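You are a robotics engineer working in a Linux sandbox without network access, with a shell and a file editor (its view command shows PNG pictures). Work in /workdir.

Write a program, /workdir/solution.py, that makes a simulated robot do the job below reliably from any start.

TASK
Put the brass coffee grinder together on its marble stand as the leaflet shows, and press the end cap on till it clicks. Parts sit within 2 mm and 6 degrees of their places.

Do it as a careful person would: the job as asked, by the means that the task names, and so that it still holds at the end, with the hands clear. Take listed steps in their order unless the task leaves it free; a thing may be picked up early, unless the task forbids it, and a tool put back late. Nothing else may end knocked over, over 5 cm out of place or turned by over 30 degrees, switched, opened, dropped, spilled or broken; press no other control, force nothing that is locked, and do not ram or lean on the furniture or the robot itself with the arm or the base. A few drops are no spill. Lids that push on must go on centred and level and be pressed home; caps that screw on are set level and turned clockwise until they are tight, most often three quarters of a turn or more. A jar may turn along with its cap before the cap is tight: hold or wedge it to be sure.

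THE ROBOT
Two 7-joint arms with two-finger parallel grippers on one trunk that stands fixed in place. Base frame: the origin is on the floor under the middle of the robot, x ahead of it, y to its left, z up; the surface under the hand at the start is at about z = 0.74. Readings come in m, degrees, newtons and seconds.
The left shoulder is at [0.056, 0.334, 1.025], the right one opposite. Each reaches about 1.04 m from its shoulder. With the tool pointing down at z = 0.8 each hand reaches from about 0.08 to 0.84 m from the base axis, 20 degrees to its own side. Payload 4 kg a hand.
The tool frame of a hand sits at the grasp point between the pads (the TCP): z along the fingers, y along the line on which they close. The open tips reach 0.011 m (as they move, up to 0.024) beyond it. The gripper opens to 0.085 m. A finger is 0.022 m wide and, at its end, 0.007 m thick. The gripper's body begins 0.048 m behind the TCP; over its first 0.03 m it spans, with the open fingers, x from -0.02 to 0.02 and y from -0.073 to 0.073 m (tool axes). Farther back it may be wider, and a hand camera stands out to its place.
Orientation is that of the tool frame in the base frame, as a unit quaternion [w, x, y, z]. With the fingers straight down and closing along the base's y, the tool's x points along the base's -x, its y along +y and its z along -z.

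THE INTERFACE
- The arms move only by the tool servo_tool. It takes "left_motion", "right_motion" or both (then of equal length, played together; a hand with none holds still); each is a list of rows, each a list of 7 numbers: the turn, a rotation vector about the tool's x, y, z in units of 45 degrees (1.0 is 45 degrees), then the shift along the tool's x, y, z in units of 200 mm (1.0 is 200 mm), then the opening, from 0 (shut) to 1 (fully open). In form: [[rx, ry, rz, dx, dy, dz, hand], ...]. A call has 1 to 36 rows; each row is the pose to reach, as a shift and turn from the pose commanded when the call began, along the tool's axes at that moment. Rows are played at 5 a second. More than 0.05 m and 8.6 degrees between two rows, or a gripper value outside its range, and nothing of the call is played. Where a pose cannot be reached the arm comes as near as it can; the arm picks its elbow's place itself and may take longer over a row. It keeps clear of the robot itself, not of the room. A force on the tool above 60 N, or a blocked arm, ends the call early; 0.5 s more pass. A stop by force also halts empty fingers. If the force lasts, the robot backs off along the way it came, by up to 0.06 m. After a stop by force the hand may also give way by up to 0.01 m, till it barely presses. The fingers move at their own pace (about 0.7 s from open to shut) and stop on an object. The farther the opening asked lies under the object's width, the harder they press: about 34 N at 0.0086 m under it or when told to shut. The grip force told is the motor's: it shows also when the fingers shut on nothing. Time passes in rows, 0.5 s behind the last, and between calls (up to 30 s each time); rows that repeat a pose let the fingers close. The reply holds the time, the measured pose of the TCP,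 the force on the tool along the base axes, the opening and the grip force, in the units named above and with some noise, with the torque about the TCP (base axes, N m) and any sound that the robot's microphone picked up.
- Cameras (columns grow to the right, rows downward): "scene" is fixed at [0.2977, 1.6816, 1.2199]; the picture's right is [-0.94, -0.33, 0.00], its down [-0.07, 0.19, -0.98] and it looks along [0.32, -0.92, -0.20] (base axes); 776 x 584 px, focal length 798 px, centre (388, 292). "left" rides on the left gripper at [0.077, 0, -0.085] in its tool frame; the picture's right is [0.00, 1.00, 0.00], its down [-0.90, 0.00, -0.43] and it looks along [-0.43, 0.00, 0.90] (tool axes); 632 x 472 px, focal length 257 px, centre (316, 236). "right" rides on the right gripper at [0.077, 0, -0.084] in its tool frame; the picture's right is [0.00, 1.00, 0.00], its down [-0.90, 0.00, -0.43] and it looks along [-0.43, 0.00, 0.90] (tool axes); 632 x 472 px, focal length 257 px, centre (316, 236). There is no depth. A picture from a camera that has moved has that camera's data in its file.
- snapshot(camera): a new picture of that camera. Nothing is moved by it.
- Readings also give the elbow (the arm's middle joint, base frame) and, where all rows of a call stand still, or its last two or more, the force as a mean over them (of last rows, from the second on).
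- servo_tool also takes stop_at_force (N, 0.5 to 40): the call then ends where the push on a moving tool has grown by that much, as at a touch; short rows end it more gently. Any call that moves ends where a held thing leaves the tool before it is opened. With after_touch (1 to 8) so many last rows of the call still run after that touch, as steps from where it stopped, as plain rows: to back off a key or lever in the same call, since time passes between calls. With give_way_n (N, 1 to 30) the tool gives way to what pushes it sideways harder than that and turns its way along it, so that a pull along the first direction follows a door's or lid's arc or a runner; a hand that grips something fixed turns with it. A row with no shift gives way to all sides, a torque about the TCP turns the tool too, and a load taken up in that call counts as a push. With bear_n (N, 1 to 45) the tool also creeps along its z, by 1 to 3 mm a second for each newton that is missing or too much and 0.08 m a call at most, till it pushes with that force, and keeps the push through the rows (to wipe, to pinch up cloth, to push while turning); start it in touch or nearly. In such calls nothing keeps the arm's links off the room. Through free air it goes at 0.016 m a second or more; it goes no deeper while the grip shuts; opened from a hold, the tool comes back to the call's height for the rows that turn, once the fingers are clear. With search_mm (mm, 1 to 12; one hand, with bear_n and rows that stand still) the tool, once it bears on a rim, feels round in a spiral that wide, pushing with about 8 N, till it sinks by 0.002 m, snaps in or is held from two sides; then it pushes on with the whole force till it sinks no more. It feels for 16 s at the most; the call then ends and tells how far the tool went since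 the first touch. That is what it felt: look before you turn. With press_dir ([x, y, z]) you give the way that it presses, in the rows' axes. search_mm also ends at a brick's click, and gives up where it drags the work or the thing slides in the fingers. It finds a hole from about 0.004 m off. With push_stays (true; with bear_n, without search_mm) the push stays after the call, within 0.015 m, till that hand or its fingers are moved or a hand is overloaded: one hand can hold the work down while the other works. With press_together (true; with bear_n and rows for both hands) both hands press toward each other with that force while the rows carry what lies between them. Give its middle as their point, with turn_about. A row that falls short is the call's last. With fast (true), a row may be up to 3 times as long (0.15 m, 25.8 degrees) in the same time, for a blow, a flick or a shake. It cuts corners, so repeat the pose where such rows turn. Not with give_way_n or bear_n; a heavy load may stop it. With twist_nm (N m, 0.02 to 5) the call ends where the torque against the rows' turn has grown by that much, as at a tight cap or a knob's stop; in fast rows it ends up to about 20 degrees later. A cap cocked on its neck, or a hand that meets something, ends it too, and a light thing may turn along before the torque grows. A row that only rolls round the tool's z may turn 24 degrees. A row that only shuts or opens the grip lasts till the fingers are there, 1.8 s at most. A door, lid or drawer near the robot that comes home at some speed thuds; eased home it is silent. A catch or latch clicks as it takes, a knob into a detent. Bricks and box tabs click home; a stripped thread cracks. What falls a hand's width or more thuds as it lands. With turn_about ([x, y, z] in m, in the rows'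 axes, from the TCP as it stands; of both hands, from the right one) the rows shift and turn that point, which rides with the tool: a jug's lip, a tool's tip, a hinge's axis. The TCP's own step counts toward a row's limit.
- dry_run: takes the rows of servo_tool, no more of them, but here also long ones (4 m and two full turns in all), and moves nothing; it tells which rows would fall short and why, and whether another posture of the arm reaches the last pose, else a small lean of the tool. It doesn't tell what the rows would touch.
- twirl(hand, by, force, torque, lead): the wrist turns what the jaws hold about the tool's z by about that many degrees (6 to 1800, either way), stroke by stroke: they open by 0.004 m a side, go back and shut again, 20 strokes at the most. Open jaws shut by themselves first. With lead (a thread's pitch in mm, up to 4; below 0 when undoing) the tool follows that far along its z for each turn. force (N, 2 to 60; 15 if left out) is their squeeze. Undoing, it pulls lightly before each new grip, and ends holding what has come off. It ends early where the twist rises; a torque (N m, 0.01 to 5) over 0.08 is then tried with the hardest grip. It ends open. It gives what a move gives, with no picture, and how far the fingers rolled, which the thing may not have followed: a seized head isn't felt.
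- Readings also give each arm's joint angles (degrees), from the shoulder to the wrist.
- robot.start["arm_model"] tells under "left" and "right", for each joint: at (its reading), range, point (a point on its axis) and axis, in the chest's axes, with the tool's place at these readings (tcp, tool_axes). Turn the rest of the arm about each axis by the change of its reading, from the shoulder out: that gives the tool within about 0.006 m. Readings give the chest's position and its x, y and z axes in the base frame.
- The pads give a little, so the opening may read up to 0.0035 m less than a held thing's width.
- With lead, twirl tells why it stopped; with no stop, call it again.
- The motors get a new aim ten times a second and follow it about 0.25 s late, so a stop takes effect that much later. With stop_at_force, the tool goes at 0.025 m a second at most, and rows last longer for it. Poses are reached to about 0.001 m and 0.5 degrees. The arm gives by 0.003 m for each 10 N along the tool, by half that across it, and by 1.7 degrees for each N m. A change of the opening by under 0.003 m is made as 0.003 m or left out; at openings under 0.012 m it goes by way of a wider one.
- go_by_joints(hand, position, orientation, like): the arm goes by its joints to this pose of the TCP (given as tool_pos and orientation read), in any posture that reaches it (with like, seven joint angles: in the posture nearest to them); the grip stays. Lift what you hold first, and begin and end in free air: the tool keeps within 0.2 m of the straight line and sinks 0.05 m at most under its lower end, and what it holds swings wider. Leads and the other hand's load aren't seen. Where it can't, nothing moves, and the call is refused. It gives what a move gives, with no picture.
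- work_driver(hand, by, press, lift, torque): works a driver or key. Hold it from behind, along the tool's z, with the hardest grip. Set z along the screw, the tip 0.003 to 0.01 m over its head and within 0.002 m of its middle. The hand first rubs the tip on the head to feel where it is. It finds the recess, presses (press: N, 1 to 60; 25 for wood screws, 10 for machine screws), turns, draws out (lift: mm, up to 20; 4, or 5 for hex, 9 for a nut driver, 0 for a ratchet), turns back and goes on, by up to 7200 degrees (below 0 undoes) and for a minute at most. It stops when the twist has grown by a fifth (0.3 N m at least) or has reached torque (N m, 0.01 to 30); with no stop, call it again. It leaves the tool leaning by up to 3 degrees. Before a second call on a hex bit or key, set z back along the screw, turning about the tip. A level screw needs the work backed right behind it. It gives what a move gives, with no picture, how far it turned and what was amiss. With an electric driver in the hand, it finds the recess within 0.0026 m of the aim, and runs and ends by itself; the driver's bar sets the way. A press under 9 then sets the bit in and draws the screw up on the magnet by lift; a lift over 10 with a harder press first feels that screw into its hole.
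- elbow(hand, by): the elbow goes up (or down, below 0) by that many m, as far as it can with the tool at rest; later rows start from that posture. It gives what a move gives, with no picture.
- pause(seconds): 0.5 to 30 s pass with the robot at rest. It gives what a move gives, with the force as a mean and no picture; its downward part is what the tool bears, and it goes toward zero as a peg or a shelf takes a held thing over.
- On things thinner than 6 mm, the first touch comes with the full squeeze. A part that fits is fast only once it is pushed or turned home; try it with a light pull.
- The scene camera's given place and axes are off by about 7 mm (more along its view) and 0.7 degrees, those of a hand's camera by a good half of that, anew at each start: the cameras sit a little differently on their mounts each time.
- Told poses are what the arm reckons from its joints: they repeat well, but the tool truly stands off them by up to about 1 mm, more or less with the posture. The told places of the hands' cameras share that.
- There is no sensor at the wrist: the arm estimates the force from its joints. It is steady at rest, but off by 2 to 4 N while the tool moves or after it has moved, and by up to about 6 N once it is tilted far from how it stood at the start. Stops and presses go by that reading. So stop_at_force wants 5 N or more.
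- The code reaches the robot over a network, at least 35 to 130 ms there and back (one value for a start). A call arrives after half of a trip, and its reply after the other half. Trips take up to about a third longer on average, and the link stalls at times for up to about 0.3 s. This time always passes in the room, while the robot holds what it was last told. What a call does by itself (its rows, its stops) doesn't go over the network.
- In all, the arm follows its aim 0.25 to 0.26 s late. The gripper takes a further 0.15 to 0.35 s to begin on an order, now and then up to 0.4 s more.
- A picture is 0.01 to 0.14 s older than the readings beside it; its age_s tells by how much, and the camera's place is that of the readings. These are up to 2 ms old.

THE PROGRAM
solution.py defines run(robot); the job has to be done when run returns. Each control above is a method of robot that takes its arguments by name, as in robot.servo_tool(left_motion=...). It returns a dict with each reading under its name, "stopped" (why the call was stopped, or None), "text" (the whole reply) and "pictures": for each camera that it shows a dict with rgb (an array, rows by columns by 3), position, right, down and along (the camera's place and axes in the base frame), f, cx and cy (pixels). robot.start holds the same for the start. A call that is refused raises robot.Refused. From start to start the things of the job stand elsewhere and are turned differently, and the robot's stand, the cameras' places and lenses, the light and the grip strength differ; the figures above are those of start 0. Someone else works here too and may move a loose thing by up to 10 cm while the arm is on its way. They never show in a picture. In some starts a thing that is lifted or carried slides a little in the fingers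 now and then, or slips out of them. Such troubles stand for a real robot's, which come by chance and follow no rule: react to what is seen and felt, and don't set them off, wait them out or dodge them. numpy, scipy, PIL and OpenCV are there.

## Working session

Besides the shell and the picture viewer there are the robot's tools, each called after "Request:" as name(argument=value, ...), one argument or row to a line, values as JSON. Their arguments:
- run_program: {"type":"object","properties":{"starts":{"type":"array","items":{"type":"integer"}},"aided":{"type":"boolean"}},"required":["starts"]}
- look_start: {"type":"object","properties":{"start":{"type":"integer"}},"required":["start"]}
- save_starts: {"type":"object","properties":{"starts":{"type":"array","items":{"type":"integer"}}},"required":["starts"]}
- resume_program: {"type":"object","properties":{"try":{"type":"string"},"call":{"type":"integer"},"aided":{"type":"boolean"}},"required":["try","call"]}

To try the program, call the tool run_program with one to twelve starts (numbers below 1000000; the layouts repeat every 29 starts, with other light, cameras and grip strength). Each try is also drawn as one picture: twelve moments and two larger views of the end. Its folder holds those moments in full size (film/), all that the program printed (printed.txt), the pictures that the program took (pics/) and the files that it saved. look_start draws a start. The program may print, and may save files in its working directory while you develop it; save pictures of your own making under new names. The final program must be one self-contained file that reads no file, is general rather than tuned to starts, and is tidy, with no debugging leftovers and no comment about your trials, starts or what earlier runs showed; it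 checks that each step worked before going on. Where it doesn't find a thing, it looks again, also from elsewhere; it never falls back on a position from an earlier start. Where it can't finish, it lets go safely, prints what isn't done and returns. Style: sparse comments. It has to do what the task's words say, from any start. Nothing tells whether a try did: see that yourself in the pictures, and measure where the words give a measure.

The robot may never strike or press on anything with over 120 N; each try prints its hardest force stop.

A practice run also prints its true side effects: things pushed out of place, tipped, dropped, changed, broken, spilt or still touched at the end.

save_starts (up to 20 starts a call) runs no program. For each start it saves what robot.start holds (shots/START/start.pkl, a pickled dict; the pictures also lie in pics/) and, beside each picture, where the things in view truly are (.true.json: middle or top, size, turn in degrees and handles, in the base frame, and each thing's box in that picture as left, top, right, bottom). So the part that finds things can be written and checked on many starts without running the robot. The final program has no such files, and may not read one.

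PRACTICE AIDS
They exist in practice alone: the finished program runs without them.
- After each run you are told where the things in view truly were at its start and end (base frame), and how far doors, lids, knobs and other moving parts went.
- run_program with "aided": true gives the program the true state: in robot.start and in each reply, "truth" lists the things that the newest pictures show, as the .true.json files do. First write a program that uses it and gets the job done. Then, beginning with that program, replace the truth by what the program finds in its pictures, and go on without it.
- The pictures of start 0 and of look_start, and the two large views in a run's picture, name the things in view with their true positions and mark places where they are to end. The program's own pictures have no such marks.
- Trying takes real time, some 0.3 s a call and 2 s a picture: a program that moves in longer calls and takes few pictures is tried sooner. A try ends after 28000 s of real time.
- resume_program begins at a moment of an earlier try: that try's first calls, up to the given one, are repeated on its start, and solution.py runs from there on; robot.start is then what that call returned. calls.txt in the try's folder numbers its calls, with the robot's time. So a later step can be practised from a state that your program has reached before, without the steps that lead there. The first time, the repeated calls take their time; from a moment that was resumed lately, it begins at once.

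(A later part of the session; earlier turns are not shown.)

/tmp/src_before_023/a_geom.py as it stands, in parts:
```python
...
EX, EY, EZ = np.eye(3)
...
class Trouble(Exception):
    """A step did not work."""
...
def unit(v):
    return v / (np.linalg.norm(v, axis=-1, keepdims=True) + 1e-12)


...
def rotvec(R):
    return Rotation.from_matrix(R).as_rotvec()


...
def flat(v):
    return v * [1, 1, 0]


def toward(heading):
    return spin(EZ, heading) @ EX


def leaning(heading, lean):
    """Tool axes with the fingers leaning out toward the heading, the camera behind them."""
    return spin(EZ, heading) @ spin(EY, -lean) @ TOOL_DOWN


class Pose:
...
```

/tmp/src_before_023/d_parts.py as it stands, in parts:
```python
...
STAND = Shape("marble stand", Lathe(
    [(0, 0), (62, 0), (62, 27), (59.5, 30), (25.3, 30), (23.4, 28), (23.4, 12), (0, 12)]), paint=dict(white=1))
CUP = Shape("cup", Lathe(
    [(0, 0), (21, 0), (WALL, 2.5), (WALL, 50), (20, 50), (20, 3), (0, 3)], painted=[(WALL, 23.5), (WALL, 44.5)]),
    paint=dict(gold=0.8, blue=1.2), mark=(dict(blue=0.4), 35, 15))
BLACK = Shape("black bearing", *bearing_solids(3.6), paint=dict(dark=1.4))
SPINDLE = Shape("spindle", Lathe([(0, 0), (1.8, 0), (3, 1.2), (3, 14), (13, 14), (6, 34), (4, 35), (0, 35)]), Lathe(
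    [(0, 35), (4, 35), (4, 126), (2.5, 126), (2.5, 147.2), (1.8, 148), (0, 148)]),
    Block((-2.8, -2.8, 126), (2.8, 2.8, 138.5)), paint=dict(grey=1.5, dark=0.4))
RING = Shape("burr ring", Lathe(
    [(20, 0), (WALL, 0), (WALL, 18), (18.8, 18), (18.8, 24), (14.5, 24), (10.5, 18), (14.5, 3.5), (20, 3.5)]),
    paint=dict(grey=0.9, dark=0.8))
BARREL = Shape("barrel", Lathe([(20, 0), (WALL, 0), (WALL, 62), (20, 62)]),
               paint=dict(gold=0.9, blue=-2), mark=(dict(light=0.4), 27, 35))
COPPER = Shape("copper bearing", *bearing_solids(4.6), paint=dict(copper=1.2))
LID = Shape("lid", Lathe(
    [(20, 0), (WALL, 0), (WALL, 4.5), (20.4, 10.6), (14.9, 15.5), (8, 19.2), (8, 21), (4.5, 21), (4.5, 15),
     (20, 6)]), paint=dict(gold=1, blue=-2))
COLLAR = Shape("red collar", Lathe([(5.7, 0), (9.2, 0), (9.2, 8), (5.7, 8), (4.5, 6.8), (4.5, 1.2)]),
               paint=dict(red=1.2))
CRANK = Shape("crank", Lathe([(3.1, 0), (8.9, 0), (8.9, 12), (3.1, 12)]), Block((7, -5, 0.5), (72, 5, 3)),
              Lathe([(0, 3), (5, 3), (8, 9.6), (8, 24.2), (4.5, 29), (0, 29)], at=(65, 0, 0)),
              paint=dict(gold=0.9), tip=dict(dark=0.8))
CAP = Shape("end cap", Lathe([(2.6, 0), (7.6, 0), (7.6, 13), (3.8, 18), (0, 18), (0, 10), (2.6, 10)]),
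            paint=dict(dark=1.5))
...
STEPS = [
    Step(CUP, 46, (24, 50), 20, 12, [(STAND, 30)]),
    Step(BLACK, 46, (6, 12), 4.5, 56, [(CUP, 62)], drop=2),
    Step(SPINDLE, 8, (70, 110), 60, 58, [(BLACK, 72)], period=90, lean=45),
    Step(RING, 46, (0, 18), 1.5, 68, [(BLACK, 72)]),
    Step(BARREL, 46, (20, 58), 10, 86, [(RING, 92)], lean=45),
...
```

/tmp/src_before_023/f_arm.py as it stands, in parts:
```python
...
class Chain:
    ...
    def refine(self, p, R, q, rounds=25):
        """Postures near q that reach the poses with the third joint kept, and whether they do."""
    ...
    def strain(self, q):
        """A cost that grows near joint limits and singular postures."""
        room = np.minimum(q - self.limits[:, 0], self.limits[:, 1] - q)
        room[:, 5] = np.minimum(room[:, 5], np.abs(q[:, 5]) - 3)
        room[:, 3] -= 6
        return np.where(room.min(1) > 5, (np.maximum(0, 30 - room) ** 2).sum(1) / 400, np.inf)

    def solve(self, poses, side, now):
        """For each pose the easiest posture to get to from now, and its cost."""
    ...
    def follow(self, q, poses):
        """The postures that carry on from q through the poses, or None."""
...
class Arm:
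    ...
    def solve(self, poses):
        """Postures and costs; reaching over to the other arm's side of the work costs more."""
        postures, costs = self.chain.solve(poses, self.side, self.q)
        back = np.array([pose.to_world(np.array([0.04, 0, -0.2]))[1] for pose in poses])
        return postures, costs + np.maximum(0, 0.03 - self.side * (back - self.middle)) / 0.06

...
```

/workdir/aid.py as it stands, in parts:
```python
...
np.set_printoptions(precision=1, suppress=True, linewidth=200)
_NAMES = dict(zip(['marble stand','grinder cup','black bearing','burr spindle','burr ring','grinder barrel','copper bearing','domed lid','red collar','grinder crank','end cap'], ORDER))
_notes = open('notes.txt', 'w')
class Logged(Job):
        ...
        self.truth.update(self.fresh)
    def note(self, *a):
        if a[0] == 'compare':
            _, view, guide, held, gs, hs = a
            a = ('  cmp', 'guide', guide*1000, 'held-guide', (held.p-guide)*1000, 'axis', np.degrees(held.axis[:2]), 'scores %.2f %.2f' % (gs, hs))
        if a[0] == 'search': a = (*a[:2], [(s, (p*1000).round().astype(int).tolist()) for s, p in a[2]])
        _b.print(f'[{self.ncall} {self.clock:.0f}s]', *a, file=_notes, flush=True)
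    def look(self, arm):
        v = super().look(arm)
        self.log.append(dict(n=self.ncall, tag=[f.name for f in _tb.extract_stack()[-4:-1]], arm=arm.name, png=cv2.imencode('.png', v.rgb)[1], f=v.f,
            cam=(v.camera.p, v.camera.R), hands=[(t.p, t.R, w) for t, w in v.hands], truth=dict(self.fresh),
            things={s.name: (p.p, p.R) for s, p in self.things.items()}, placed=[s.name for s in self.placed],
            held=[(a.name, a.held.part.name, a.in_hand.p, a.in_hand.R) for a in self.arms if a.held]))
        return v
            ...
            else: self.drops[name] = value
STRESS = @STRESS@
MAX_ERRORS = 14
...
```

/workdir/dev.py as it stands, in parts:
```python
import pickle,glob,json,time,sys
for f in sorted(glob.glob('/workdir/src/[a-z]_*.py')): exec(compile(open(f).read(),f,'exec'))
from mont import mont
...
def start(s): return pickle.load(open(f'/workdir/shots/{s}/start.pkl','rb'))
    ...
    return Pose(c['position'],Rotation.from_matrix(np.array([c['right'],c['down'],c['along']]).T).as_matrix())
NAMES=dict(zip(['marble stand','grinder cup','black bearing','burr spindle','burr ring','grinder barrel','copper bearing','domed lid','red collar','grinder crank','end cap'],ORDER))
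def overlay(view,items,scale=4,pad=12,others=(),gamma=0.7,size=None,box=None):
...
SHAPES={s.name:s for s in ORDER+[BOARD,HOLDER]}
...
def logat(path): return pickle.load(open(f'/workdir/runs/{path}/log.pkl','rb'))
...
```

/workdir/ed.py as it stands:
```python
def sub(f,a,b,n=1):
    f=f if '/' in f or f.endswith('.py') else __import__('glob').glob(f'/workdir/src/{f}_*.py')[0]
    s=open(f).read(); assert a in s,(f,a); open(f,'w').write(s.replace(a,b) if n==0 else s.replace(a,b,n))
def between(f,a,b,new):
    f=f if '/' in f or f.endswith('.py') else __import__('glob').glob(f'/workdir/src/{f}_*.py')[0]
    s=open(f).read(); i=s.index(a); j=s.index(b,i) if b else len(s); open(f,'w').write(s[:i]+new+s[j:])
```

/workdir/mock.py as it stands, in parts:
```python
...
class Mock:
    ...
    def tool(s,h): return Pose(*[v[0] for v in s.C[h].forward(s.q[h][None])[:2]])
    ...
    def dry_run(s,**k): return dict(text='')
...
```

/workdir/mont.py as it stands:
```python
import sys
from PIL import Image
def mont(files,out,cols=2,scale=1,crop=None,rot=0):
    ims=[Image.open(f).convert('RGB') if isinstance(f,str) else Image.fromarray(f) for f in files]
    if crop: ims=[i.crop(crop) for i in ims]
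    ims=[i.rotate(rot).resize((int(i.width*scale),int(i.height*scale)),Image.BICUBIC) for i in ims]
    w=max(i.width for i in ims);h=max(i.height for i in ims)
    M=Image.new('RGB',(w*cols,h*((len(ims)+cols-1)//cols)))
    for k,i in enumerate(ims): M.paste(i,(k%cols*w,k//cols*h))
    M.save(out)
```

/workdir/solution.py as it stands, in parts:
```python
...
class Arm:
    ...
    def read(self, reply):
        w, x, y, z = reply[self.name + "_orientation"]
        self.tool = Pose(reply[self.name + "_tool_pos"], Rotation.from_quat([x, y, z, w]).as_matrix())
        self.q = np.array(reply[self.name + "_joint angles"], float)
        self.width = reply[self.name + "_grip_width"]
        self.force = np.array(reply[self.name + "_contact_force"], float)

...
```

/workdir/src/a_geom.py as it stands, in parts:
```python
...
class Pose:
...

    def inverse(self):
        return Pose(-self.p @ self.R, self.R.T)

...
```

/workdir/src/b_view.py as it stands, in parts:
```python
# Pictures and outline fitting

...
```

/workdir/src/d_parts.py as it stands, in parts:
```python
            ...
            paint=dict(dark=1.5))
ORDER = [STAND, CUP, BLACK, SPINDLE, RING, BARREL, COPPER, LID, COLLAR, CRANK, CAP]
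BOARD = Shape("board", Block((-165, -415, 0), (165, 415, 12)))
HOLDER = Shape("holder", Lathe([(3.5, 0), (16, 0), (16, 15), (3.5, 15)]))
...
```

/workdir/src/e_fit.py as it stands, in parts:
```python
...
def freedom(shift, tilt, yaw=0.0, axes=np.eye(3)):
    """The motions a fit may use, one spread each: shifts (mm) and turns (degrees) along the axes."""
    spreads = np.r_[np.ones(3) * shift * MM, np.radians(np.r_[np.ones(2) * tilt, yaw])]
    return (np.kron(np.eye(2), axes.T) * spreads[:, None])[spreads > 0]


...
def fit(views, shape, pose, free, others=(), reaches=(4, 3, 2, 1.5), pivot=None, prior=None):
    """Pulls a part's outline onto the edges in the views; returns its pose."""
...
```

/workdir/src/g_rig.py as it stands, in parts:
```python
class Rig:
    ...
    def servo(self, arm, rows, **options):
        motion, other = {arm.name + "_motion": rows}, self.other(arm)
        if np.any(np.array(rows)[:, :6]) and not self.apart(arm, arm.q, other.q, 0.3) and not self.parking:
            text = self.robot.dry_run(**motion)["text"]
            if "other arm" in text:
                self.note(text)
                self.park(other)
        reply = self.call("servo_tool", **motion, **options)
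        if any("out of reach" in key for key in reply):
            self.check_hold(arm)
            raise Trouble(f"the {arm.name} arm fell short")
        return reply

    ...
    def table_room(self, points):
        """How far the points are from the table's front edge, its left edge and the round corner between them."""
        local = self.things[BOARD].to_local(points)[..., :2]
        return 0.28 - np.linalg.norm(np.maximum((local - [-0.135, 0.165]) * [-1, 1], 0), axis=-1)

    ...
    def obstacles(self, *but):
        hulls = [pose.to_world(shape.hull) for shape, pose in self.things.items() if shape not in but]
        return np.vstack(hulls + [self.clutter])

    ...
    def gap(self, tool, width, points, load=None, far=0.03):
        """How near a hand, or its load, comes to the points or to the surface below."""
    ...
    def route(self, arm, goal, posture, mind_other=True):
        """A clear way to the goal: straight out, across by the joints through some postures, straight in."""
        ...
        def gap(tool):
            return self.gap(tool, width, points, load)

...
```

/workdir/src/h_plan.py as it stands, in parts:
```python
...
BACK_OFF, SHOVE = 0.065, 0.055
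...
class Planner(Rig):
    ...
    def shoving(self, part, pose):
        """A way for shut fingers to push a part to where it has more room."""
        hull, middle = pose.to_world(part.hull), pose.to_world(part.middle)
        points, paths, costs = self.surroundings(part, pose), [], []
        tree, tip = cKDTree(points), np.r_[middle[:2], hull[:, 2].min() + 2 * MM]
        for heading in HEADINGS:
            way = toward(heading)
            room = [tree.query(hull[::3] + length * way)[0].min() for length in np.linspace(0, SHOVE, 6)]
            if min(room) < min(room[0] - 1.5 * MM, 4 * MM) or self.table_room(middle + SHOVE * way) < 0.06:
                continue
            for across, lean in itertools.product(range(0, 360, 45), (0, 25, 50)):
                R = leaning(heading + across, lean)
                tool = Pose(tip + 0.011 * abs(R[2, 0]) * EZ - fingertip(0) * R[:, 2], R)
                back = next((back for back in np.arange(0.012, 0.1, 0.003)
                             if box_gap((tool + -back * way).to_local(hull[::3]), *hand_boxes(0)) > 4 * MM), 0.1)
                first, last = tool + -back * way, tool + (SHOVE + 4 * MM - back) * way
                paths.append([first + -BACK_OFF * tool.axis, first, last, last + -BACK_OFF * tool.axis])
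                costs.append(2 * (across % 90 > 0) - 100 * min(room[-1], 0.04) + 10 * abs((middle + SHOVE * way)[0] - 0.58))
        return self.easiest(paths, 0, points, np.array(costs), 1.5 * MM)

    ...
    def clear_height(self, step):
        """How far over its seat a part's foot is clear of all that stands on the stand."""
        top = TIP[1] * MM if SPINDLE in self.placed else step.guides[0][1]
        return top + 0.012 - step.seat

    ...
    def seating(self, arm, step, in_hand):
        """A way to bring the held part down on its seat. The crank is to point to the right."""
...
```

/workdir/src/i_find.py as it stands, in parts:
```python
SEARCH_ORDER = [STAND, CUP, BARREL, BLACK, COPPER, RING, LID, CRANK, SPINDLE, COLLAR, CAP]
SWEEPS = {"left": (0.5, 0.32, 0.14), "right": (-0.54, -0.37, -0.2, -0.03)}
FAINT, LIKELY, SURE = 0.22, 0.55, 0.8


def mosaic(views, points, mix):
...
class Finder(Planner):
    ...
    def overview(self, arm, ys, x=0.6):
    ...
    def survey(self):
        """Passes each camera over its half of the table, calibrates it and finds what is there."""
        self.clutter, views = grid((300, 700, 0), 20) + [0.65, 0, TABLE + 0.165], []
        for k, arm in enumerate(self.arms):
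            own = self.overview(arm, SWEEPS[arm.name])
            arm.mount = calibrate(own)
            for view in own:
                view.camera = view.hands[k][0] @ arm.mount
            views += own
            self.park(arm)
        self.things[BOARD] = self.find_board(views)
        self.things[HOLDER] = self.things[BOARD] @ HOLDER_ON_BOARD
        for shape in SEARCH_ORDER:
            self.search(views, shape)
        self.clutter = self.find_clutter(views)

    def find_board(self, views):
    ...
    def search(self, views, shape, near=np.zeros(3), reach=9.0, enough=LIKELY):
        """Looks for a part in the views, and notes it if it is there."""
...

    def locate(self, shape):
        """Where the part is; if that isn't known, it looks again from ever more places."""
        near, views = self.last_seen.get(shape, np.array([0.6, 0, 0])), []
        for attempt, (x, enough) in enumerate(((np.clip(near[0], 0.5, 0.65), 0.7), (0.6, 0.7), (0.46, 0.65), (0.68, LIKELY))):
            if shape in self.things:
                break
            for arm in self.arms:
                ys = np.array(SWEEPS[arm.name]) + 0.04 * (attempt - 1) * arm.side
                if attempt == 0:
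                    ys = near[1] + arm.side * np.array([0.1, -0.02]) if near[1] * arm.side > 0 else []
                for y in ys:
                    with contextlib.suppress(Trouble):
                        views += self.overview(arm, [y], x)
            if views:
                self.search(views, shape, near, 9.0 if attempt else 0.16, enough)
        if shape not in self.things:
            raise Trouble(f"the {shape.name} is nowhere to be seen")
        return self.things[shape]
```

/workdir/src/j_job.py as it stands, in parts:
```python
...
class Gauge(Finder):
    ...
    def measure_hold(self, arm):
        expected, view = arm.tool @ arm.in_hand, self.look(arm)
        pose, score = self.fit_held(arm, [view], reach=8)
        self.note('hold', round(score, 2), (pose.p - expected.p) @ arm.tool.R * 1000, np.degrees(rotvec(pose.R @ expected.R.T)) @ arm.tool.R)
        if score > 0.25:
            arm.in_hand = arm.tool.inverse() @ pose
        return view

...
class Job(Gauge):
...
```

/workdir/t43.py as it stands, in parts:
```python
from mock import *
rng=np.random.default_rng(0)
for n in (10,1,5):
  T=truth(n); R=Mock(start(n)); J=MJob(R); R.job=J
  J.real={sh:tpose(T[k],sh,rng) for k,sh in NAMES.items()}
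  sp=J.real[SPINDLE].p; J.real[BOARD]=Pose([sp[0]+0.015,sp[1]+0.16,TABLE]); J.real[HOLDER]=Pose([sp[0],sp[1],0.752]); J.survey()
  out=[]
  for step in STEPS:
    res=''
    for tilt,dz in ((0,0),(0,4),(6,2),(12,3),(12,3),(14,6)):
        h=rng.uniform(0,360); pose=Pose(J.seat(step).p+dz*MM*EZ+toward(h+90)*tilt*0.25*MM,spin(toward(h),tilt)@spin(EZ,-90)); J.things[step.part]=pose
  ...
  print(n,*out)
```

```bash
cd /workdir && python - <<'P'
from ed import *
between('i','    def locate(self, shape):','', '''    def seek(self, shapes, near):
        """Looks for those of the things that aren't known: near a place first, then from ever more places."""
        views = []
        for attempt, (x, enough) in enumerate(zip((np.clip(near[0], 0.5, 0.65), 0.6, 0.46, 0.68), THRESHOLDS)):
            missing = [shape for shape in shapes if shape not in self.things]
            for arm in self.arms if missing else []:
                ys = np.array(SWEEPS[arm.name]) + 0.04 * (attempt - 1) * arm.side
                if attempt == 0:
                    ys = near[1] + arm.side * np.array([0.1, -0.02]) if near[1] * arm.side > 0 else []
                for y in ys:
                    with contextlib.suppress(Trouble):
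                        views += self.overview(arm, [y], x)
            for shape in missing if views else []:
                self.search(views, shape, near, 9.0 if attempt else 0.16, enough)
        for shape in shapes:
            if shape not in self.things:
                raise Trouble(f"the {shape.name} is nowhere to be seen")

    def locate(self, shape):
        self.seek([shape], self.last_seen[shape])
        return self.things[shape]
''')
sub('i','FAINT, LIKELY, SURE = 0.22, 0.55, 0.8\n','FAINT, LIKELY, SURE = 0.22, 0.55, 0.8\nTHRESHOLDS = (0.7, 0.7, 0.65, 0.47)\n')
sub('i','''            self.search(views, shape)
        self.clutter''','''            self.search(views, shape)
        self.seek(SEARCH_ORDER, near=0.6 * EX)
        self.clutter''')
P
sed -n 20,60p src/i_find.py
```

```text
class Finder(Planner):
    """Finds the things on the table."""

    def overview(self, arm, ys, x=0.6):
        views, arm.opening = [], 0 if arm.held else FULL_OPEN
        for y in ys:
            tool = Pose([x, y, 0.99], leaning(-80 * arm.side, 0))
            if self.gap(tool, FULL_OPEN, self.obstacles()) < 0.028:
                tool = tool + 0.04 * EZ
            self.travel(arm, tool)
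            views.append(self.look(arm))
        return views

    def survey(self):
        """Passes each camera over its half of the table, calibrates it and finds what is there."""
        self.clutter, views = grid((300, 700, 0), 20) + [0.65, 0, TABLE + 0.165], []
        for k, arm in enumerate(self.arms):
            own = self.overview(arm, SWEEPS[arm.name])
            arm.mount = calibrate(own)
            for view in own:
                view.camera = view.hands[k][0] @ arm.mount
            views += own
            self.park(arm)
        self.things[BOARD] = self.find_board(views)
        self.things[HOLDER] = self.things[BOARD] @ HOLDER_ON_BOARD
        for shape in SEARCH_ORDER:
            self.search(views, shape)
        self.seek(SEARCH_ORDER, near=0.6 * EX)
        self.clutter = self.find_clutter(views)

    def find_board(self, views):
        pose, shifts = Pose([0.68, 0, TABLE]), grid((130, 200, 0), 2.5)
        outline = BOARD.outline(EZ, 0.03)
        outline, scores = outline[outline[:, 2] > BOARD.height - MM], 0
        for k, sign in itertools.product((0, 1), (-1, 1)):
            edge = outline[np.isclose(outline[:, k] * sign, BOARD.boxes[1][0, k])]
            scores += sweep(views, pose.to_world(edge[:, :3]), edge[:, 3:6], shifts, 1.0)
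        return fit(views, BOARD, pose + shifts[scores.argmax()], freedom([3, 3, 0], 0, 1))
```

Request:
save_starts(
  starts=[3000,3001,3002,3003,3004,3005,3006,3007,3008,3009,3010,3011,3012,3013,3014,3015,3016,3017,3018,3019],
)

```text
shots/3000: start.pkl, pics/000_scene.true.json, pics/000_right.true.json, pics/000_left.true.json
shots/3001: start.pkl, pics/000_scene.true.json, pics/000_right.true.json, pics/000_left.true.json
shots/3002: start.pkl, pics/000_scene.true.json, pics/000_right.true.json, pics/000_left.true.json
shots/3003: start.pkl, pics/000_scene.true.json, pics/000_right.true.json, pics/000_left.true.json
shots/3004: start.pkl, pics/000_scene.true.json, pics/000_right.true.json, pics/000_left.true.json
shots/3005: start.pkl, pics/000_scene.true.json, pics/000_right.true.json, pics/000_left.true.json
shots/3006: start.pkl, pics/000_scene.true.json, pics/000_right.true.json, pics/000_left.true.json
shots/3007: start.pkl, pics/000_scene.true.json, pics/000_right.true.json, pics/000_left.true.json
shots/3008: start.pkl, pics/000_scene.true.json, pics/000_right.true.json, pics/000_left.true.json
shots/3009: start.pkl, pics/000_scene.true.json, pics/000_right.true.json, pics/000_left.true.json
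shots/3010: start.pkl, pics/000_scene.true.json, pics/000_right.true.json, pics/000_left.true.json
shots/3011: start.pkl, pics/000_scene.true.json, pics/000_right.true.json, pics/000_left.true.json
shots/3012: start.pkl, pics/000_scene.true.json, pics/000_right.true.json, pics/000_left.true.json
shots/3013: start.pkl, pics/000_scene.true.json, pics/000_right.true.json, pics/000_left.true.json
shots/3014: start.pkl, pics/000_scene.true.json, pics/000_right.true.json, pics/000_left.true.json
shots/3015: start.pkl, pics/000_scene.true.json, pics/000_right.true.json, pics/000_left.true.json
shots/3016: start.pkl, pics/000_scene.true.json, pics/000_right.true.json, pics/000_left.true.json
shots/3017: start.pkl, pics/000_scene.true.json, pics/000_right.true.json, pics/000_left.true.json
shots/3018: start.pkl, pics/000_scene.true.json, pics/000_right.true.json, pics/000_left.true.json
shots/3019: start.pkl, pics/000_scene.true.json, pics/000_right.true.json, pics/000_left.true.json
```

Request:
save_starts(
  starts=[3020,3021,3022,3023,3024,3025,3026,3027,3028,3029,3030,3031,3032,3033,3034,3035,3036,3037,3038,3039],
)

```text
shots/3020: start.pkl, pics/000_scene.true.json, pics/000_right.true.json, pics/000_left.true.json
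shots/3021: start.pkl, pics/000_scene.true.json, pics/000_right.true.json, pics/000_left.true.json
shots/3022: start.pkl, pics/000_scene.true.json, pics/000_right.true.json, pics/000_left.true.json
shots/3023: start.pkl, pics/000_scene.true.json, pics/000_right.true.json, pics/000_left.true.json
shots/3024: start.pkl, pics/000_scene.true.json, pics/000_right.true.json, pics/000_left.true.json
shots/3025: start.pkl, pics/000_scene.true.json, pics/000_right.true.json, pics/000_left.true.json
shots/3026: start.pkl, pics/000_scene.true.json, pics/000_right.true.json, pics/000_left.true.json
shots/3027: start.pkl, pics/000_scene.true.json, pics/000_right.true.json, pics/000_left.true.json
shots/3028: start.pkl, pics/000_scene.true.json, pics/000_right.true.json, pics/000_left.true.json
shots/3029: start.pkl, pics/000_scene.true.json, pics/000_right.true.json, pics/000_left.true.json
shots/3030: start.pkl, pics/000_scene.true.json, pics/000_right.true.json, pics/000_left.true.json
shots/3031: start.pkl, pics/000_scene.true.json, pics/000_right.true.json, pics/000_left.true.json
shots/3032: start.pkl, pics/000_scene.true.json, pics/000_right.true.json, pics/000_left.true.json
shots/3033: start.pkl, pics/000_scene.true.json, pics/000_right.true.json, pics/000_left.true.json
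shots/3034: start.pkl, pics/000_scene.true.json, pics/000_right.true.json, pics/000_left.true.json
shots/3035: start.pkl, pics/000_scene.true.json, pics/000_right.true.json, pics/000_left.true.json
shots/3036: start.pkl, pics/000_scene.true.json, pics/000_right.true.json, pics/000_left.true.json
shots/3037: start.pkl, pics/000_scene.true.json, pics/000_right.true.json, pics/000_left.true.json
shots/3038: start.pkl, pics/000_scene.true.json, pics/000_right.true.json, pics/000_left.true.json
shots/3039: start.pkl, pics/000_scene.true.json, pics/000_right.true.json, pics/000_left.true.json
```

Request:
save_starts(
  starts=[3040,3041,3042,3043,3044,3045,3046,3047,3048,3049,3050,3051,3052,3053,3054,3055,3056,3057,3058,3059],
)

```text
shots/3040: start.pkl, pics/000_scene.true.json, pics/000_right.true.json, pics/000_left.true.json
shots/3041: start.pkl, pics/000_scene.true.json, pics/000_right.true.json, pics/000_left.true.json
shots/3042: start.pkl, pics/000_scene.true.json, pics/000_right.true.json, pics/000_left.true.json
shots/3043: start.pkl, pics/000_scene.true.json, pics/000_right.true.json, pics/000_left.true.json
shots/3044: start.pkl, pics/000_scene.true.json, pics/000_right.true.json, pics/000_left.true.json
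shots/3045: start.pkl, pics/000_scene.true.json, pics/000_right.true.json, pics/000_left.true.json
shots/3046: start.pkl, pics/000_scene.true.json, pics/000_right.true.json, pics/000_left.true.json
shots/3047: start.pkl, pics/000_scene.true.json, pics/000_right.true.json, pics/000_left.true.json
shots/3048: start.pkl, pics/000_scene.true.json, pics/000_right.true.json, pics/000_left.true.json
shots/3049: start.pkl, pics/000_scene.true.json, pics/000_right.true.json, pics/000_left.true.json
shots/3050: start.pkl, pics/000_scene.true.json, pics/000_right.true.json, pics/000_left.true.json
shots/3051: start.pkl, pics/000_scene.true.json, pics/000_right.true.json, pics/000_left.true.json
shots/3052: start.pkl, pics/000_scene.true.json, pics/000_right.true.json, pics/000_left.true.json
shots/3053: start.pkl, pics/000_scene.true.json, pics/000_right.true.json, pics/000_left.true.json
shots/3054: start.pkl, pics/000_scene.true.json, pics/000_right.true.json, pics/000_left.true.json
shots/3055: start.pkl, pics/000_scene.true.json, pics/000_right.true.json, pics/000_left.true.json
shots/3056: start.pkl, pics/000_scene.true.json, pics/000_right.true.json, pics/000_left.true.json
shots/3057: start.pkl, pics/000_scene.true.json, pics/000_right.true.json, pics/000_left.true.json
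shots/3058: start.pkl, pics/000_scene.true.json, pics/000_right.true.json, pics/000_left.true.json
shots/3059: start.pkl, pics/000_scene.true.json, pics/000_right.true.json, pics/000_left.true.json
```

Request:
save_starts(
  starts=[3060,3061,3062,3063,3064,3065,3066,3067,3068,3069,3070,3071,3072,3073,3074,3075,3076,3077,3078,3079],
)

```text
shots/3060: start.pkl, pics/000_scene.true.json, pics/000_right.true.json, pics/000_left.true.json
shots/3061: start.pkl, pics/000_scene.true.json, pics/000_right.true.json, pics/000_left.true.json
shots/3062: start.pkl, pics/000_scene.true.json, pics/000_right.true.json, pics/000_left.true.json
shots/3063: start.pkl, pics/000_scene.true.json, pics/000_right.true.json, pics/000_left.true.json
shots/3064: start.pkl, pics/000_scene.true.json, pics/000_right.true.json, pics/000_left.true.json
shots/3065: start.pkl, pics/000_scene.true.json, pics/000_right.true.json, pics/000_left.true.json
shots/3066: start.pkl, pics/000_scene.true.json, pics/000_right.true.json, pics/000_left.true.json
shots/3067: start.pkl, pics/000_scene.true.json, pics/000_right.true.json, pics/000_left.true.json
shots/3068: start.pkl, pics/000_scene.true.json, pics/000_right.true.json, pics/000_left.true.json
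shots/3069: start.pkl, pics/000_scene.true.json, pics/000_right.true.json, pics/000_left.true.json
shots/3070: start.pkl, pics/000_scene.true.json, pics/000_right.true.json, pics/000_left.true.json
shots/3071: start.pkl, pics/000_scene.true.json, pics/000_right.true.json, pics/000_left.true.json
shots/3072: start.pkl, pics/000_scene.true.json, pics/000_right.true.json, pics/000_left.true.json
shots/3073: start.pkl, pics/000_scene.true.json, pics/000_right.true.json, pics/000_left.true.json
shots/3074: start.pkl, pics/000_scene.true.json, pics/000_right.true.json, pics/000_left.true.json
shots/3075: start.pkl, pics/000_scene.true.json, pics/000_right.true.json, pics/000_left.true.json
shots/3076: start.pkl, pics/000_scene.true.json, pics/000_right.true.json, pics/000_left.true.json
shots/3077: start.pkl, pics/000_scene.true.json, pics/000_right.true.json, pics/000_left.true.json
shots/3078: start.pkl, pics/000_scene.true.json, pics/000_right.true.json, pics/000_left.true.json
shots/3079: start.pkl, pics/000_scene.true.json, pics/000_right.true.json, pics/000_left.true.json
```

Request:
save_starts(
  starts=[3080,3081,3082,3083,3084,3085,3086,3087,3088,3089,3090,3091,3092,3093,3094,3095,3096,3097,3098,3099],
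)

```text
shots/3080: start.pkl, pics/000_scene.true.json, pics/000_right.true.json, pics/000_left.true.json
shots/3081: start.pkl, pics/000_scene.true.json, pics/000_right.true.json, pics/000_left.true.json
shots/3082: start.pkl, pics/000_scene.true.json, pics/000_right.true.json, pics/000_left.true.json
shots/3083: start.pkl, pics/000_scene.true.json, pics/000_right.true.json, pics/000_left.true.json
shots/3084: start.pkl, pics/000_scene.true.json, pics/000_right.true.json, pics/000_left.true.json
shots/3085: start.pkl, pics/000_scene.true.json, pics/000_right.true.json, pics/000_left.true.json
shots/3086: start.pkl, pics/000_scene.true.json, pics/000_right.true.json, pics/000_left.true.json
shots/3087: start.pkl, pics/000_scene.true.json, pics/000_right.true.json, pics/000_left.true.json
shots/3088: start.pkl, pics/000_scene.true.json, pics/000_right.true.json, pics/000_left.true.json
shots/3089: start.pkl, pics/000_scene.true.json, pics/000_right.true.json, pics/000_left.true.json
shots/3090: start.pkl, pics/000_scene.true.json, pics/000_right.true.json, pics/000_left.true.json
shots/3091: start.pkl, pics/000_scene.true.json, pics/000_right.true.json, pics/000_left.true.json
shots/3092: start.pkl, pics/000_scene.true.json, pics/000_right.true.json, pics/000_left.true.json
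shots/3093: start.pkl, pics/000_scene.true.json, pics/000_right.true.json, pics/000_left.true.json
shots/3094: start.pkl, pics/000_scene.true.json, pics/000_right.true.json, pics/000_left.true.json
shots/3095: start.pkl, pics/000_scene.true.json, pics/000_right.true.json, pics/000_left.true.json
shots/3096: start.pkl, pics/000_scene.true.json, pics/000_right.true.json, pics/000_left.true.json
shots/3097: start.pkl, pics/000_scene.true.json, pics/000_right.true.json, pics/000_left.true.json
shots/3098: start.pkl, pics/000_scene.true.json, pics/000_right.true.json, pics/000_left.true.json
shots/3099: start.pkl, pics/000_scene.true.json, pics/000_right.true.json, pics/000_left.true.json
```

```bash
cd /workdir && python - <<'P'
import cv2,glob,numpy as np
R=[]
for f in glob.glob('shots/*/pics/000_*t.png'):
    im=cv2.imread(f); g=cv2.cvtColor(im,cv2.COLOR_BGR2GRAY).astype(np.float32)
    b=cv2.GaussianBlur(g,(0,0),1.0); noise=np.median(np.abs(g-b))
    gm=np.hypot(cv2.Sobel(g,-1,1,0),cv2.Sobel(g,-1,0,1)); gb=np.hypot(cv2.Sobel(b,-1,1,0),cv2.Sobel(b,-1,0,1))
    sharp=np.percentile(gm,99.5)/np.percentile(gb,99.5)
    m=im.reshape(-1,3).mean(0)
    R.append((f.split('/')[1]+f[-9:-4].replace('_',' ').replace('right',' right'),im.mean(),(im.min(2)>=250).mean(),noise,sharp,m[2]/m[0]))
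print(len(R))
for k,name in ((1,'mean'),(2,'sat'),(3,'noise'),(4,'sharp'),(5,'r/b')):
    s=sorted(R,key=lambda r:r[k]); print(name,[(r[0],round(float(r[k]),2)) for r in s[:4]],'...',[(r[0],round(float(r[k]),2)) for r in s[-6:]])
P
```

```text
406
mean [('3027 left', 77.24), ('3098 left', 80.85), ('2052 left', 86.68), ('0 left', 94.1)] ... [('8 right', 172.41), ('20 right', 173.62), ('18 right', 177.01), ('3097 right', 183.63), ('2009 right', 213.62), ('80 right', 252.59)]
sat [('3068 left', 0.0), ('3019 right', 0.0), ('2019 left', 0.0), ('2019 right', 0.0)] ... [('3061 left', 0.09), ('3073 left', 0.09), ('2003 left', 0.1), ('2058 left', 0.12), ('2009 right', 0.51), ('80 right', 0.95)]
noise [('80 right', 0.18), ('2009 right', 0.35), ('2024 left', 0.54), ('2057 left', 0.56)] ... [('3052 right', 1.57), ('2011 left', 1.58), ('3021 left', 1.58), ('2040 left', 1.59), ('30 left', 1.59), ('3034 left', 1.64)]
sharp [('3023 left', 1.22), ('7 left', 1.24), ('2024 left', 1.24), ('3007 right', 1.24)] ... [('3046 left', 1.76), ('1 right', 1.79), ('3055 right', 1.79), ('3033 left', 1.8), ('2025 left', 1.83), ('3096 left', 1.87)]
r/b [('80 right', 1.01), ('2009 right', 1.08), ('2000 left', 1.21), ('2028 right', 1.23)] ... [('3013 left', 1.68), ('3045 right', 1.68), ('3065 right', 1.69), ('2050 left', 1.7), ('3003 left', 1.72), ('3098 left', 1.73)]
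```

```bash
cd /workdir && cat > build.sh <<'E'
#!/bin/bash
# build.sh [final|log|stress]
cd /workdir
python - "$1" <<'P'
import glob,sys,re
s='\n\n'.join(open(f).read().strip('\n')+'\n' for f in sorted(glob.glob('src/[a-z]_*.py')))
if sys.argv[1]!='final': s+=f"\n\nAIDED = {sys.argv[1]=='aided'}\n"+open('aid.py').read().replace('@STRESS@',open('stress.txt').read() if sys.argv[1]=='stress' else '{}')
else:
    s=s.replace("    def note(self, *a):\n        pass\n\n","")
    s=re.sub(r'(?m)^ *self\.note\(.*\n','',s); assert 'note(' not in s
out=sys.argv[2] if len(sys.argv)>2 else 'solution.py'
open(out,'w').write(s); compile(s,out,'exec'); print(s.count('\n'),'lines')
P
E
sed -i 's/python - "$1" <</python - "$@" <</' build.sh; ./build.sh final /tmp/final.py; python -m pyflakes /tmp/final.py 2>&1 | head; awk 'length>120{print FILENAME": "FNR": "length}' /tmp/final.py; python - <<'P'
import ast,re,collections
s=open('/tmp/final.py').read(); t=ast.parse(s)
names=collections.Counter(re.findall(r'[A-Za-z_]\w*',s))
for n in ast.walk(t):
    if isinstance(n,(ast.FunctionDef,ast.ClassDef)) and names[n.name]<2 and not n.name.startswith('__'): print('unused def',n.name)
    if isinstance(n,ast.Attribute) and isinstance(n.ctx,ast.Store) and len(re.findall(r'\.'+n.attr+r'\b',s))<2: print('unused attr',n.attr)
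for n in t.body:
    if isinstance(n,ast.Assign):
        for x in ast.walk(n):
            if isinstance(x,ast.Name) and isinstance(x.ctx,ast.Store) and names[x.id]<2: print('unused const',x.id)
for f in ast.walk(t):
    if isinstance(f,ast.FunctionDef):
        st={x.id for x in ast.walk(f) if isinstance(x,ast.Name) and isinstance(x.ctx,ast.Store)}|{a.arg for a in f.args.args}
        ld={x.id for x in ast.walk(f) if isinstance(x,ast.Name) and isinstance(x.ctx,ast.Load)}
        if st-ld-{'_','self'}: print('unused local',f.name,st-ld-{'_','self'})
P
awk 'length>120{print FNR": "$0}' /tmp/final.py
```

```text
2017 lines
python3.13: No module named pyflakes
/tmp/final.py: 1217: 124
/tmp/final.py: 1457: 125
/tmp/final.py: 1899: 122
unused def run
unused const ORDER
unused local measure_hold {'expected'}
1217:                 costs.append(2 * (across % 90 > 0) - 100 * min(room[-1], 0.04) + 10 * abs((middle + SHOVE * way)[0] - 0.58))
1457:                 pose = fit(views, shape, pose + -sight * over / sight[2], freedom([3, 3, 0.1], 4, 4), others, (2, 1.5), foot)
1899:             paths = [[poses[0] @ (grasp + -BACK_OFF * grasp.axis)] + [pose @ grasp for pose in poses] for grasp in grasps]
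```

```bash
cd /workdir && cp -r src /tmp/src_before_tidy && grep -n "+ -" src/*.py | cut -c1-200
```

```text
src/g_rig.py:168:                    if not postures or min(gap(end), gap(end + -0.017 * unit(way))) < margin:
src/h_plan.py:66:        return all(self.gap(tool + -back * tool.axis, grip.wide, points) > 2.5 * MM + back / 8
src/h_plan.py:93:                near = tools[k] + -BACK_OFF * tools[k].axis
src/h_plan.py:136:                             if box_gap((tool + -back * way).to_local(hull[::3]), *hand_boxes(0)) > 4 * MM), 0.1)
src/h_plan.py:137:                first, last = tool + -back * way, tool + (SHOVE + 4 * MM - back) * way
src/h_plan.py:138:                paths.append([first + -BACK_OFF * tool.axis, first, last, last + -BACK_OFF * tool.axis])
src/h_plan.py:160:                    and all(self.gap(tool + -b * tool.axis, loose, left) > 2 * MM for b in (0.02, 0.04, BACK_OFF))):
src/h_plan.py:161:                path = arm.chain.follow(postures[k], [tool + rise / 2 * EZ, tool, tool + -BACK_OFF * tool.axis])
src/h_plan.py:196:                [part @ (grasp + -2 * BACK_OFF * grasp.axis) for part in parts])
src/h_plan.py:199:                        and giver.chain.follow(giving[k], [parts[k] @ (held + -2 * BACK_OFF * held.axis)])):
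src/i_find.py:118:            return pose + -(hull[:, 2] - (floor or self.floor(hull))).min() * EZ
src/i_find.py:149:                pose = fit(views, shape, pose + -sight * over / sight[2], freedom([3, 3, 0.1], 4, 4), others, (2, 1.5), foot)
src/j_job.py:23:                (tool + -BACK_OFF * tool.axis, step.wide, postures[3])]
src/j_job.py:131:        self.move(arm, tool + -0.022 * tool.axis)
src/j_job.py:138:            self.move(arm, arm.tool + -BACK_OFF * arm.tool.axis)
src/j_job.py:147:        self.move(arm, arm.tool + -way * arm.tool.axis, step=0.02)
src/j_job.py:195:            self.move(arm, arm.tool + -BACK_OFF * arm.tool.axis)
src/j_job.py:218:        self.travel(taker, pose @ (grasp + -2 * BACK_OFF * grasp.axis), taking)
src/j_job.py:219:        self.move(taker, giver.tool @ giver.in_hand @ (grasp + -0.04 * grasp.axis))
src/j_job.py:323:        seated, clear = seated + -step.drop * EZ, self.clear_height(step)
src/j_job.py:375:            paths = [[poses[0] @ (grasp + -BACK_OFF * grasp.axis)] + [pose @ grasp for pose in poses] for grasp in grasps]
src/j_job.py:385:            self.move(arm, arm.tool + -BACK_OFF * arm.tool.axis, step=0.02)
src/j_job.py:456:            self.move(arm, arm.tool + (arm.tool.p - aim) + -0.005 * way)
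```

```bash
cd /workdir && python - <<'P'
from ed import *
import re,glob
sub('a','''    def inverse(self):
''','''    def __sub__(self, shift):
        return Pose(self.p - shift, self.R)

    def back(self, way):
        return self - way * self.axis

    def inverse(self):
''')
sub('h','(tool + -back * tool.axis,','(tool.back(back),')
sub('h','tools[k] + -BACK_OFF * tools[k].axis','tools[k].back(BACK_OFF)')
sub('h','[first + -BACK_OFF * tool.axis, first, last, last + -BACK_OFF * tool.axis]','[first.back(BACK_OFF), first, last, last.back(BACK_OFF)]')
sub('h','tool + -b * tool.axis','tool.back(b)')
sub('h','tool + -BACK_OFF * tool.axis','tool.back(BACK_OFF)')
sub('h','(grasp + -2 * BACK_OFF * grasp.axis)','grasp.back(2 * BACK_OFF)')
sub('h','(held + -2 * BACK_OFF * held.axis)','held.back(2 * BACK_OFF)')
sub('j','arm.tool + -BACK_OFF * arm.tool.axis','arm.tool.back(BACK_OFF)',0)
sub('j','tool + -BACK_OFF * tool.axis','tool.back(BACK_OFF)')
sub('j','tool + -0.022 * tool.axis','tool.back(0.022)')
sub('j','arm.tool + -way * arm.tool.axis','arm.tool.back(way)')
sub('j','(grasp + -2 * BACK_OFF * grasp.axis)','grasp.back(2 * BACK_OFF)')
sub('j','(grasp + -0.04 * grasp.axis)','grasp.back(0.04)')
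sub('j','(grasp + -BACK_OFF * grasp.axis)','grasp.back(BACK_OFF)')
for f in glob.glob('src/*.py'):
    s=open(f).read(); open(f,'w').write(s.replace(' + -',' - '))
sub('h','''                costs.append(2 * (across % 90 > 0) - 100 * min(room[-1], 0.04) + 10 * abs((middle + SHOVE * way)[0] - 0.58))''',
'''                costs.append(2 * (across % 90 > 0) - 100 * min(room[-1], 0.04) + 10 * abs(end[0] - 0.58))''')
sub('h','''            way = toward(heading)
''','''            way = toward(heading)
            end = middle + SHOVE * way
''')
sub('h','self.table_room(middle + SHOVE * way)','self.table_room(end)')
sub('i','''                pose = fit(views, shape, pose - sight * over / sight[2], freedom([3, 3, 0.1], 4, 4), others, (2, 1.5), foot)''',
'''                grounded = pose - sight * over / sight[2]
                pose = fit(views, shape, grounded, freedom([3, 3, 0.1], 4, 4), others, (2, 1.5), foot)''')
sub('j','''        expected, view = arm.tool @ arm.in_hand, self.look(arm)
''','''        view = self.look(arm)
''')
sub('j',"(pose.p - expected.p) @ arm.tool.R * 1000, np.degrees(rotvec(pose.R @ expected.R.T)) @ arm.tool.R)","(pose.p - (arm.tool @ arm.in_hand).p) @ arm.tool.R * 1000, np.degrees(rotvec(pose.R @ (arm.tool @ arm.in_hand).R.T)) @ arm.tool.R)")
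sub('d','ORDER = [STAND, CUP, BLACK, SPINDLE, RING, BARREL, COPPER, LID, COLLAR, CRANK, CAP]\n','')
sub('/workdir/aid.py','_NAMES =','ORDER = [STAND] + [step.part for step in STEPS]\n_NAMES =')
sub('/workdir/dev.py','NAMES=dict','ORDER=[STAND]+[s.part for s in STEPS]\nNAMES=dict')
sub('g','''            text = self.robot.dry_run(**motion)["text"]
            if "other arm" in text:
                self.note(text)
''','''            if "other arm" in self.robot.dry_run(**motion)["text"]:
''')
def head(f,t):
    f=glob.glob(f'src/{f}_*.py')[0]; s=open(f).read(); open(f,'w').write(t+'\n\n'+s)
head('d','# The grinder and the hand')
head('e','# Outline fitting')
head('h','# Planning')
head('i','# Finding things')
head('j','# Measuring and assembling')
sub('b','# Pictures and outline fitting','# Pictures')
P
grep -n "ORDER" mock.py t12.py t43.py | head; ./build.sh final /tmp/final.py; awk 'length>120{print FNR": "$0}' /tmp/final.py; diff -r /tmp/src_before_tidy src | grep '^>' | cut -c1-170; cat mock.py | head -50
```

```text
mock.py:65:    for sh in rng.choice([s for s in ORDER if s not in (SPINDLE,STAND)],shuffle,replace=False):
t12.py:18:    for sh in SEARCH_ORDER:
t12.py:43:        for sh in SEARCH_ORDER:
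2033 lines
>     def __sub__(self, shift):
>         return Pose(self.p - shift, self.R)
> 
>     def back(self, way):
>         return self - way * self.axis
> 
> # Pictures
> # The grinder and the hand
> 
> # Outline fitting
> 
>             if "other arm" in self.robot.dry_run(**motion)["text"]:
>                     if not postures or min(gap(end), gap(end - 0.017 * unit(way))) < margin:
> # Planning
> 
>         return all(self.gap(tool.back(back), grip.wide, points) > 2.5 * MM + back / 8
>                 near = tools[k].back(BACK_OFF)
>             end = middle + SHOVE * way
>             if min(room) < min(room[0] - 1.5 * MM, 4 * MM) or self.table_room(end) < 0.06:
>                              if box_gap((tool - back * way).to_local(hull[::3]), *hand_boxes(0)) > 4 * MM), 0.1)
>                 first, last = tool - back * way, tool + (SHOVE + 4 * MM - back) * way
>                 paths.append([first.back(BACK_OFF), first, last, last.back(BACK_OFF)])
>                 costs.append(2 * (across % 90 > 0) - 100 * min(room[-1], 0.04) + 10 * abs(end[0] - 0.58))
>                     and all(self.gap(tool.back(b), loose, left) > 2 * MM for b in (0.02, 0.04, BACK_OFF))):
>                 path = arm.chain.follow(postures[k], [tool + rise / 2 * EZ, tool, tool.back(BACK_OFF)])
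>                 [part @ grasp.back(2 * BACK_OFF) for part in parts])
>                         and giver.chain.follow(giving[k], [parts[k] @ held.back(2 * BACK_OFF)])):
> # Finding things
> 
>             return pose - (hull[:, 2] - (floor or self.floor(hull))).min() * EZ
>                 grounded = pose - sight * over / sight[2]
>                 pose = fit(views, shape, grounded, freedom([3, 3, 0.1], 4, 4), others, (2, 1.5), foot)
> # Measuring and assembling
> 
>                 (tool.back(BACK_OFF), step.wide, postures[3])]
>         view = self.look(arm)
>         self.note('hold', round(score, 2), (pose.p - (arm.tool @ arm.in_hand).p) @ arm.tool.R * 1000, np.degrees(rotvec(pose.R @ (arm.tool @ arm.in_hand).R.T)) @ arm.to
>         self.move(arm, tool.back(0.022))
>             self.move(arm, arm.tool.back(BACK_OFF))
>         self.move(arm, arm.tool.back(way), step=0.02)
>             self.move(arm, arm.tool.back(BACK_OFF))
>         self.travel(taker, pose @ grasp.back(2 * BACK_OFF), taking)
>         self.move(taker, giver.tool @ giver.in_hand @ grasp.back(0.04))
>         seated, clear = seated - step.drop * EZ, self.clear_height(step)
>             paths = [[poses[0] @ grasp.back(BACK_OFF)] + [pose @ grasp for pose in poses] for grasp in grasps]
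>             self.move(arm, arm.tool.back(BACK_OFF), step=0.02)
>             self.move(arm, arm.tool + (arm.tool.p - aim) - 0.005 * way)
"""kinematics-only stand-in for the robot, to test the planning"""
from dev import *
from tab import truth
import traceback
class Mock:
    class Refused(Exception): pass
    def __init__(s,st):
        s.start=st; s.C={h:Chain(st,h) for h in ('left','right')}; s.q={h:np.array(st[h+'_joint angles']) for h in s.C}
        s.w={h:0.085 for h in s.C}; s.t=0; s.n=0; s.job=None; s.near=1; s.out=[]
    def tool(s,h): return Pose(*[v[0] for v in s.C[h].forward(s.q[h][None])[:2]])
    def reply(s,**k):
        r=dict(stopped=None,text='',clock=s.t,**k); s.n+=1
        for h in s.C:
            T=s.tool(h); x,y,z,w=Rotation.from_matrix(T.R).as_quat()
            r.update({h+'_tool_pos':T.p,h+'_orientation':[w,x,y,z],h+'_joint angles':s.q[h],h+'_grip_width':s.w[h],h+'_contact_force':[0,0,0]})
        a,b=s.job.arms; d=np.linalg.norm(a.links(s.q['left']).reshape(-1,1,3)-b.links(s.q['right']).reshape(-1,3),axis=2).min(); s.near=min(s.near,d)
        return r
    def servo_tool(s,**k):
        h='left' if 'left_motion' in k else 'right'; rows=np.array(k[h+'_motion']); assert len(rows)<=36
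        T=s.tool(h); s.t+=0.2*len(rows)+0.5; extra={}
        for r in rows:
            g=T@Pose(r[3:6]*0.2,turn(np.radians(r[:3]*45))); q,ok=s.C[h].refine(g.p[None],g.R[None],s.q[h][None],60)
            if not ok[0] or (q[0]<s.C[h].limits[:,0]).any() or (q[0]>s.C[h].limits[:,1]).any(): extra={h+' hand out of reach':1}; break
            s.q[h]=q[0]
        s.w[h]=max(rows[-1,6]*0.085,s.job.want if rows[-1,6]==0 else 0)
        return s.reply(**extra)
    def go_by_joints(s,hand,position,orientation,like):
        s.t+=1.5+np.abs(np.array(like)-s.q[hand]).max()/20; s.q[hand]=np.array(like); return s.reply()
    def dry_run(s,**k): return dict(text='')
    def pause(s,seconds): s.t+=seconds; return s.reply()
def tpose(t,sh,rng):
    c=np.array(t['centre']); R=spin(EZ,t['yaw'] if sh in (CRANK,SPINDLE) else 0); mid=np.array([0.032*(sh is CRANK),0,sh.height/2])
    if t['tilt']>60: R=spin(EZ,rng.uniform(0,360) if sh is not CRANK else t['yaw'])@spin(EX,90)
    elif t['tilt']>1: R=(spin(EY,-t['tilt']) if c[0]<0.6 else spin(EX,t['tilt']))@R
    else: c[2]=t['foot_top_z'][0]+sh.height/2
    return Pose(c-R@mid,R)
class MJob(Job):
    want=0; verbose=False
    def note(s,*a):
        if a[0]=='plan': s.robot.out.append(f"{a[1][:4]}:{a[2][0]}{'' if a[3] else '*'}{a[4]:.0f}{'^' if a[5][6]>60 else ''}")
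        if a[0]=='handover': s.robot.out.append(f'H{a[2]}')
        if s.verbose: print(f'[{s.robot.t:.0f}]',*a)
    def survey(s):
        for a in s.arms: s.park(a)
        for k,v in s.real.items(): s.remember(k,v)
    def locate(s,sh):
        return s.things.setdefault(sh,s.real[sh])
    def confirm(s,sh,arm): return s.things[sh]
    def measure_hold(s,arm): pass
    def tell_bearing_side(s,*a): pass
```

```bash
cd /workdir && export OMP_NUM_THREADS=1 && cat > t44.py <<'P'
from dev import *
L=logat('028_start28'); S=start(28) if glob.glob('shots/28') else start(2001)
e=[e for e in L if e['n']==64][0]
class R: start=S
J=Job(R()); 
for n,p in e['things'].items(): J.things[SHAPES[n]]=Pose(*p)
J.placed=[CUP]
l,r=J.arms
for a,h in zip(J.arms,e['hands']): a.tool=Pose(h[0],h[1]); a.width=h[2]; a.middle=J.things[STAND].p[1]
r.q=r.chain.refine(r.tool.p[None],r.tool.R[None],np.array([[14.,70,-25,26,23,86,-10]]))[0][0]; print(r.q,r.tool.p,r.chain.strain(r.q[None]))
l.tool=Pose([0.42,0.42,1.06],leaning(-80,0)); l.q=l.solve([l.tool])[0][0]
r.held=STEPS[1]; r.in_hand=Pose(*e['held'][0][2:])
way=J.seating(r,STEPS[1],r.in_hand); _,seated,post=way; print(post)
goal=(seated+(J.clear_height(STEPS[1])+0.012)*EZ)@r.in_hand.inverse()
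print(goal.p, J.route(r,goal,post[0]))
inward=unit(flat(r.chain.shoulder-r.tool.p))
for w in (EZ,EZ+0.6*inward,EZ+1.5*inward-r.tool.axis):
    last=r.q
    for k in range(1,5):
        end=r.tool+k*0.035*unit(w); p=r.chain.follow(last,[end]); print(k,p and p[0].round(),round(J.gap(end,r.width,J.obstacles(),(BLACK,r.in_hand)),3))
        if not p: break
        last=p[0]
P
python t44.py; sed -n 62,72p runs/028_start28/calls.txt
```

```text
[ 13.29  70.51 -25.    29.68  23.67  82.09 -10.52] [ 0.73 -0.1   0.82] [0.17]
[array([ 30.13,  66.42, -25.  ,  29.96,  23.1 ,  85.85, -87.35]), array([ 29.87,  66.99, -25.  ,  31.56,  23.26,  83.87, -87.72]), array([ 29.61,  67.59, -25.  ,  33.11,  23.47,  81.86, -88.11]), array([ 31.09,  65.83, -25.  ,  24.46,  22.94,  91.53, -86.15])]
[0.63 0.07 0.87] None
1 [ 14.  69. -25.  26.  23.  87. -10.] 0.024
2 [ 15.  69. -25.  20.  23.  93.  -8.] 0.025
3 None 0.03
1 [ 12.  65. -25.  37.  23.  81. -12.] 0.006
2 [ 11.  60. -25.  42.  22.  81. -13.] -0.009
3 [ 10.  56. -25.  46.  21.  81. -13.] -0.002
4 [  9.  52. -25.  49.  20.  82. -13.] 0.02
1 [ 12.  65. -25.  38.  23.  80. -12.] 0.003
2 [ 10.  59. -25.  45.  22.  79. -13.] -0.008
3 [  9.  55. -25.  50.  21.  79. -14.] 0.001
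4 [  9.  50. -25.  54.  19.  79. -14.] 0.021
62 118.3 s dry_run
63 119.8 s servo_tool
64 119.9 s snapshot
65 122.3 s servo_tool
66 124.5 s go_by_joints
67 128.7 s go_by_joints
68 133.1 s go_by_joints
69 137.2 s go_by_joints
70 139.7 s servo_tool
71 143.0 s go_by_joints
72 145.2 s go_by_joints
```

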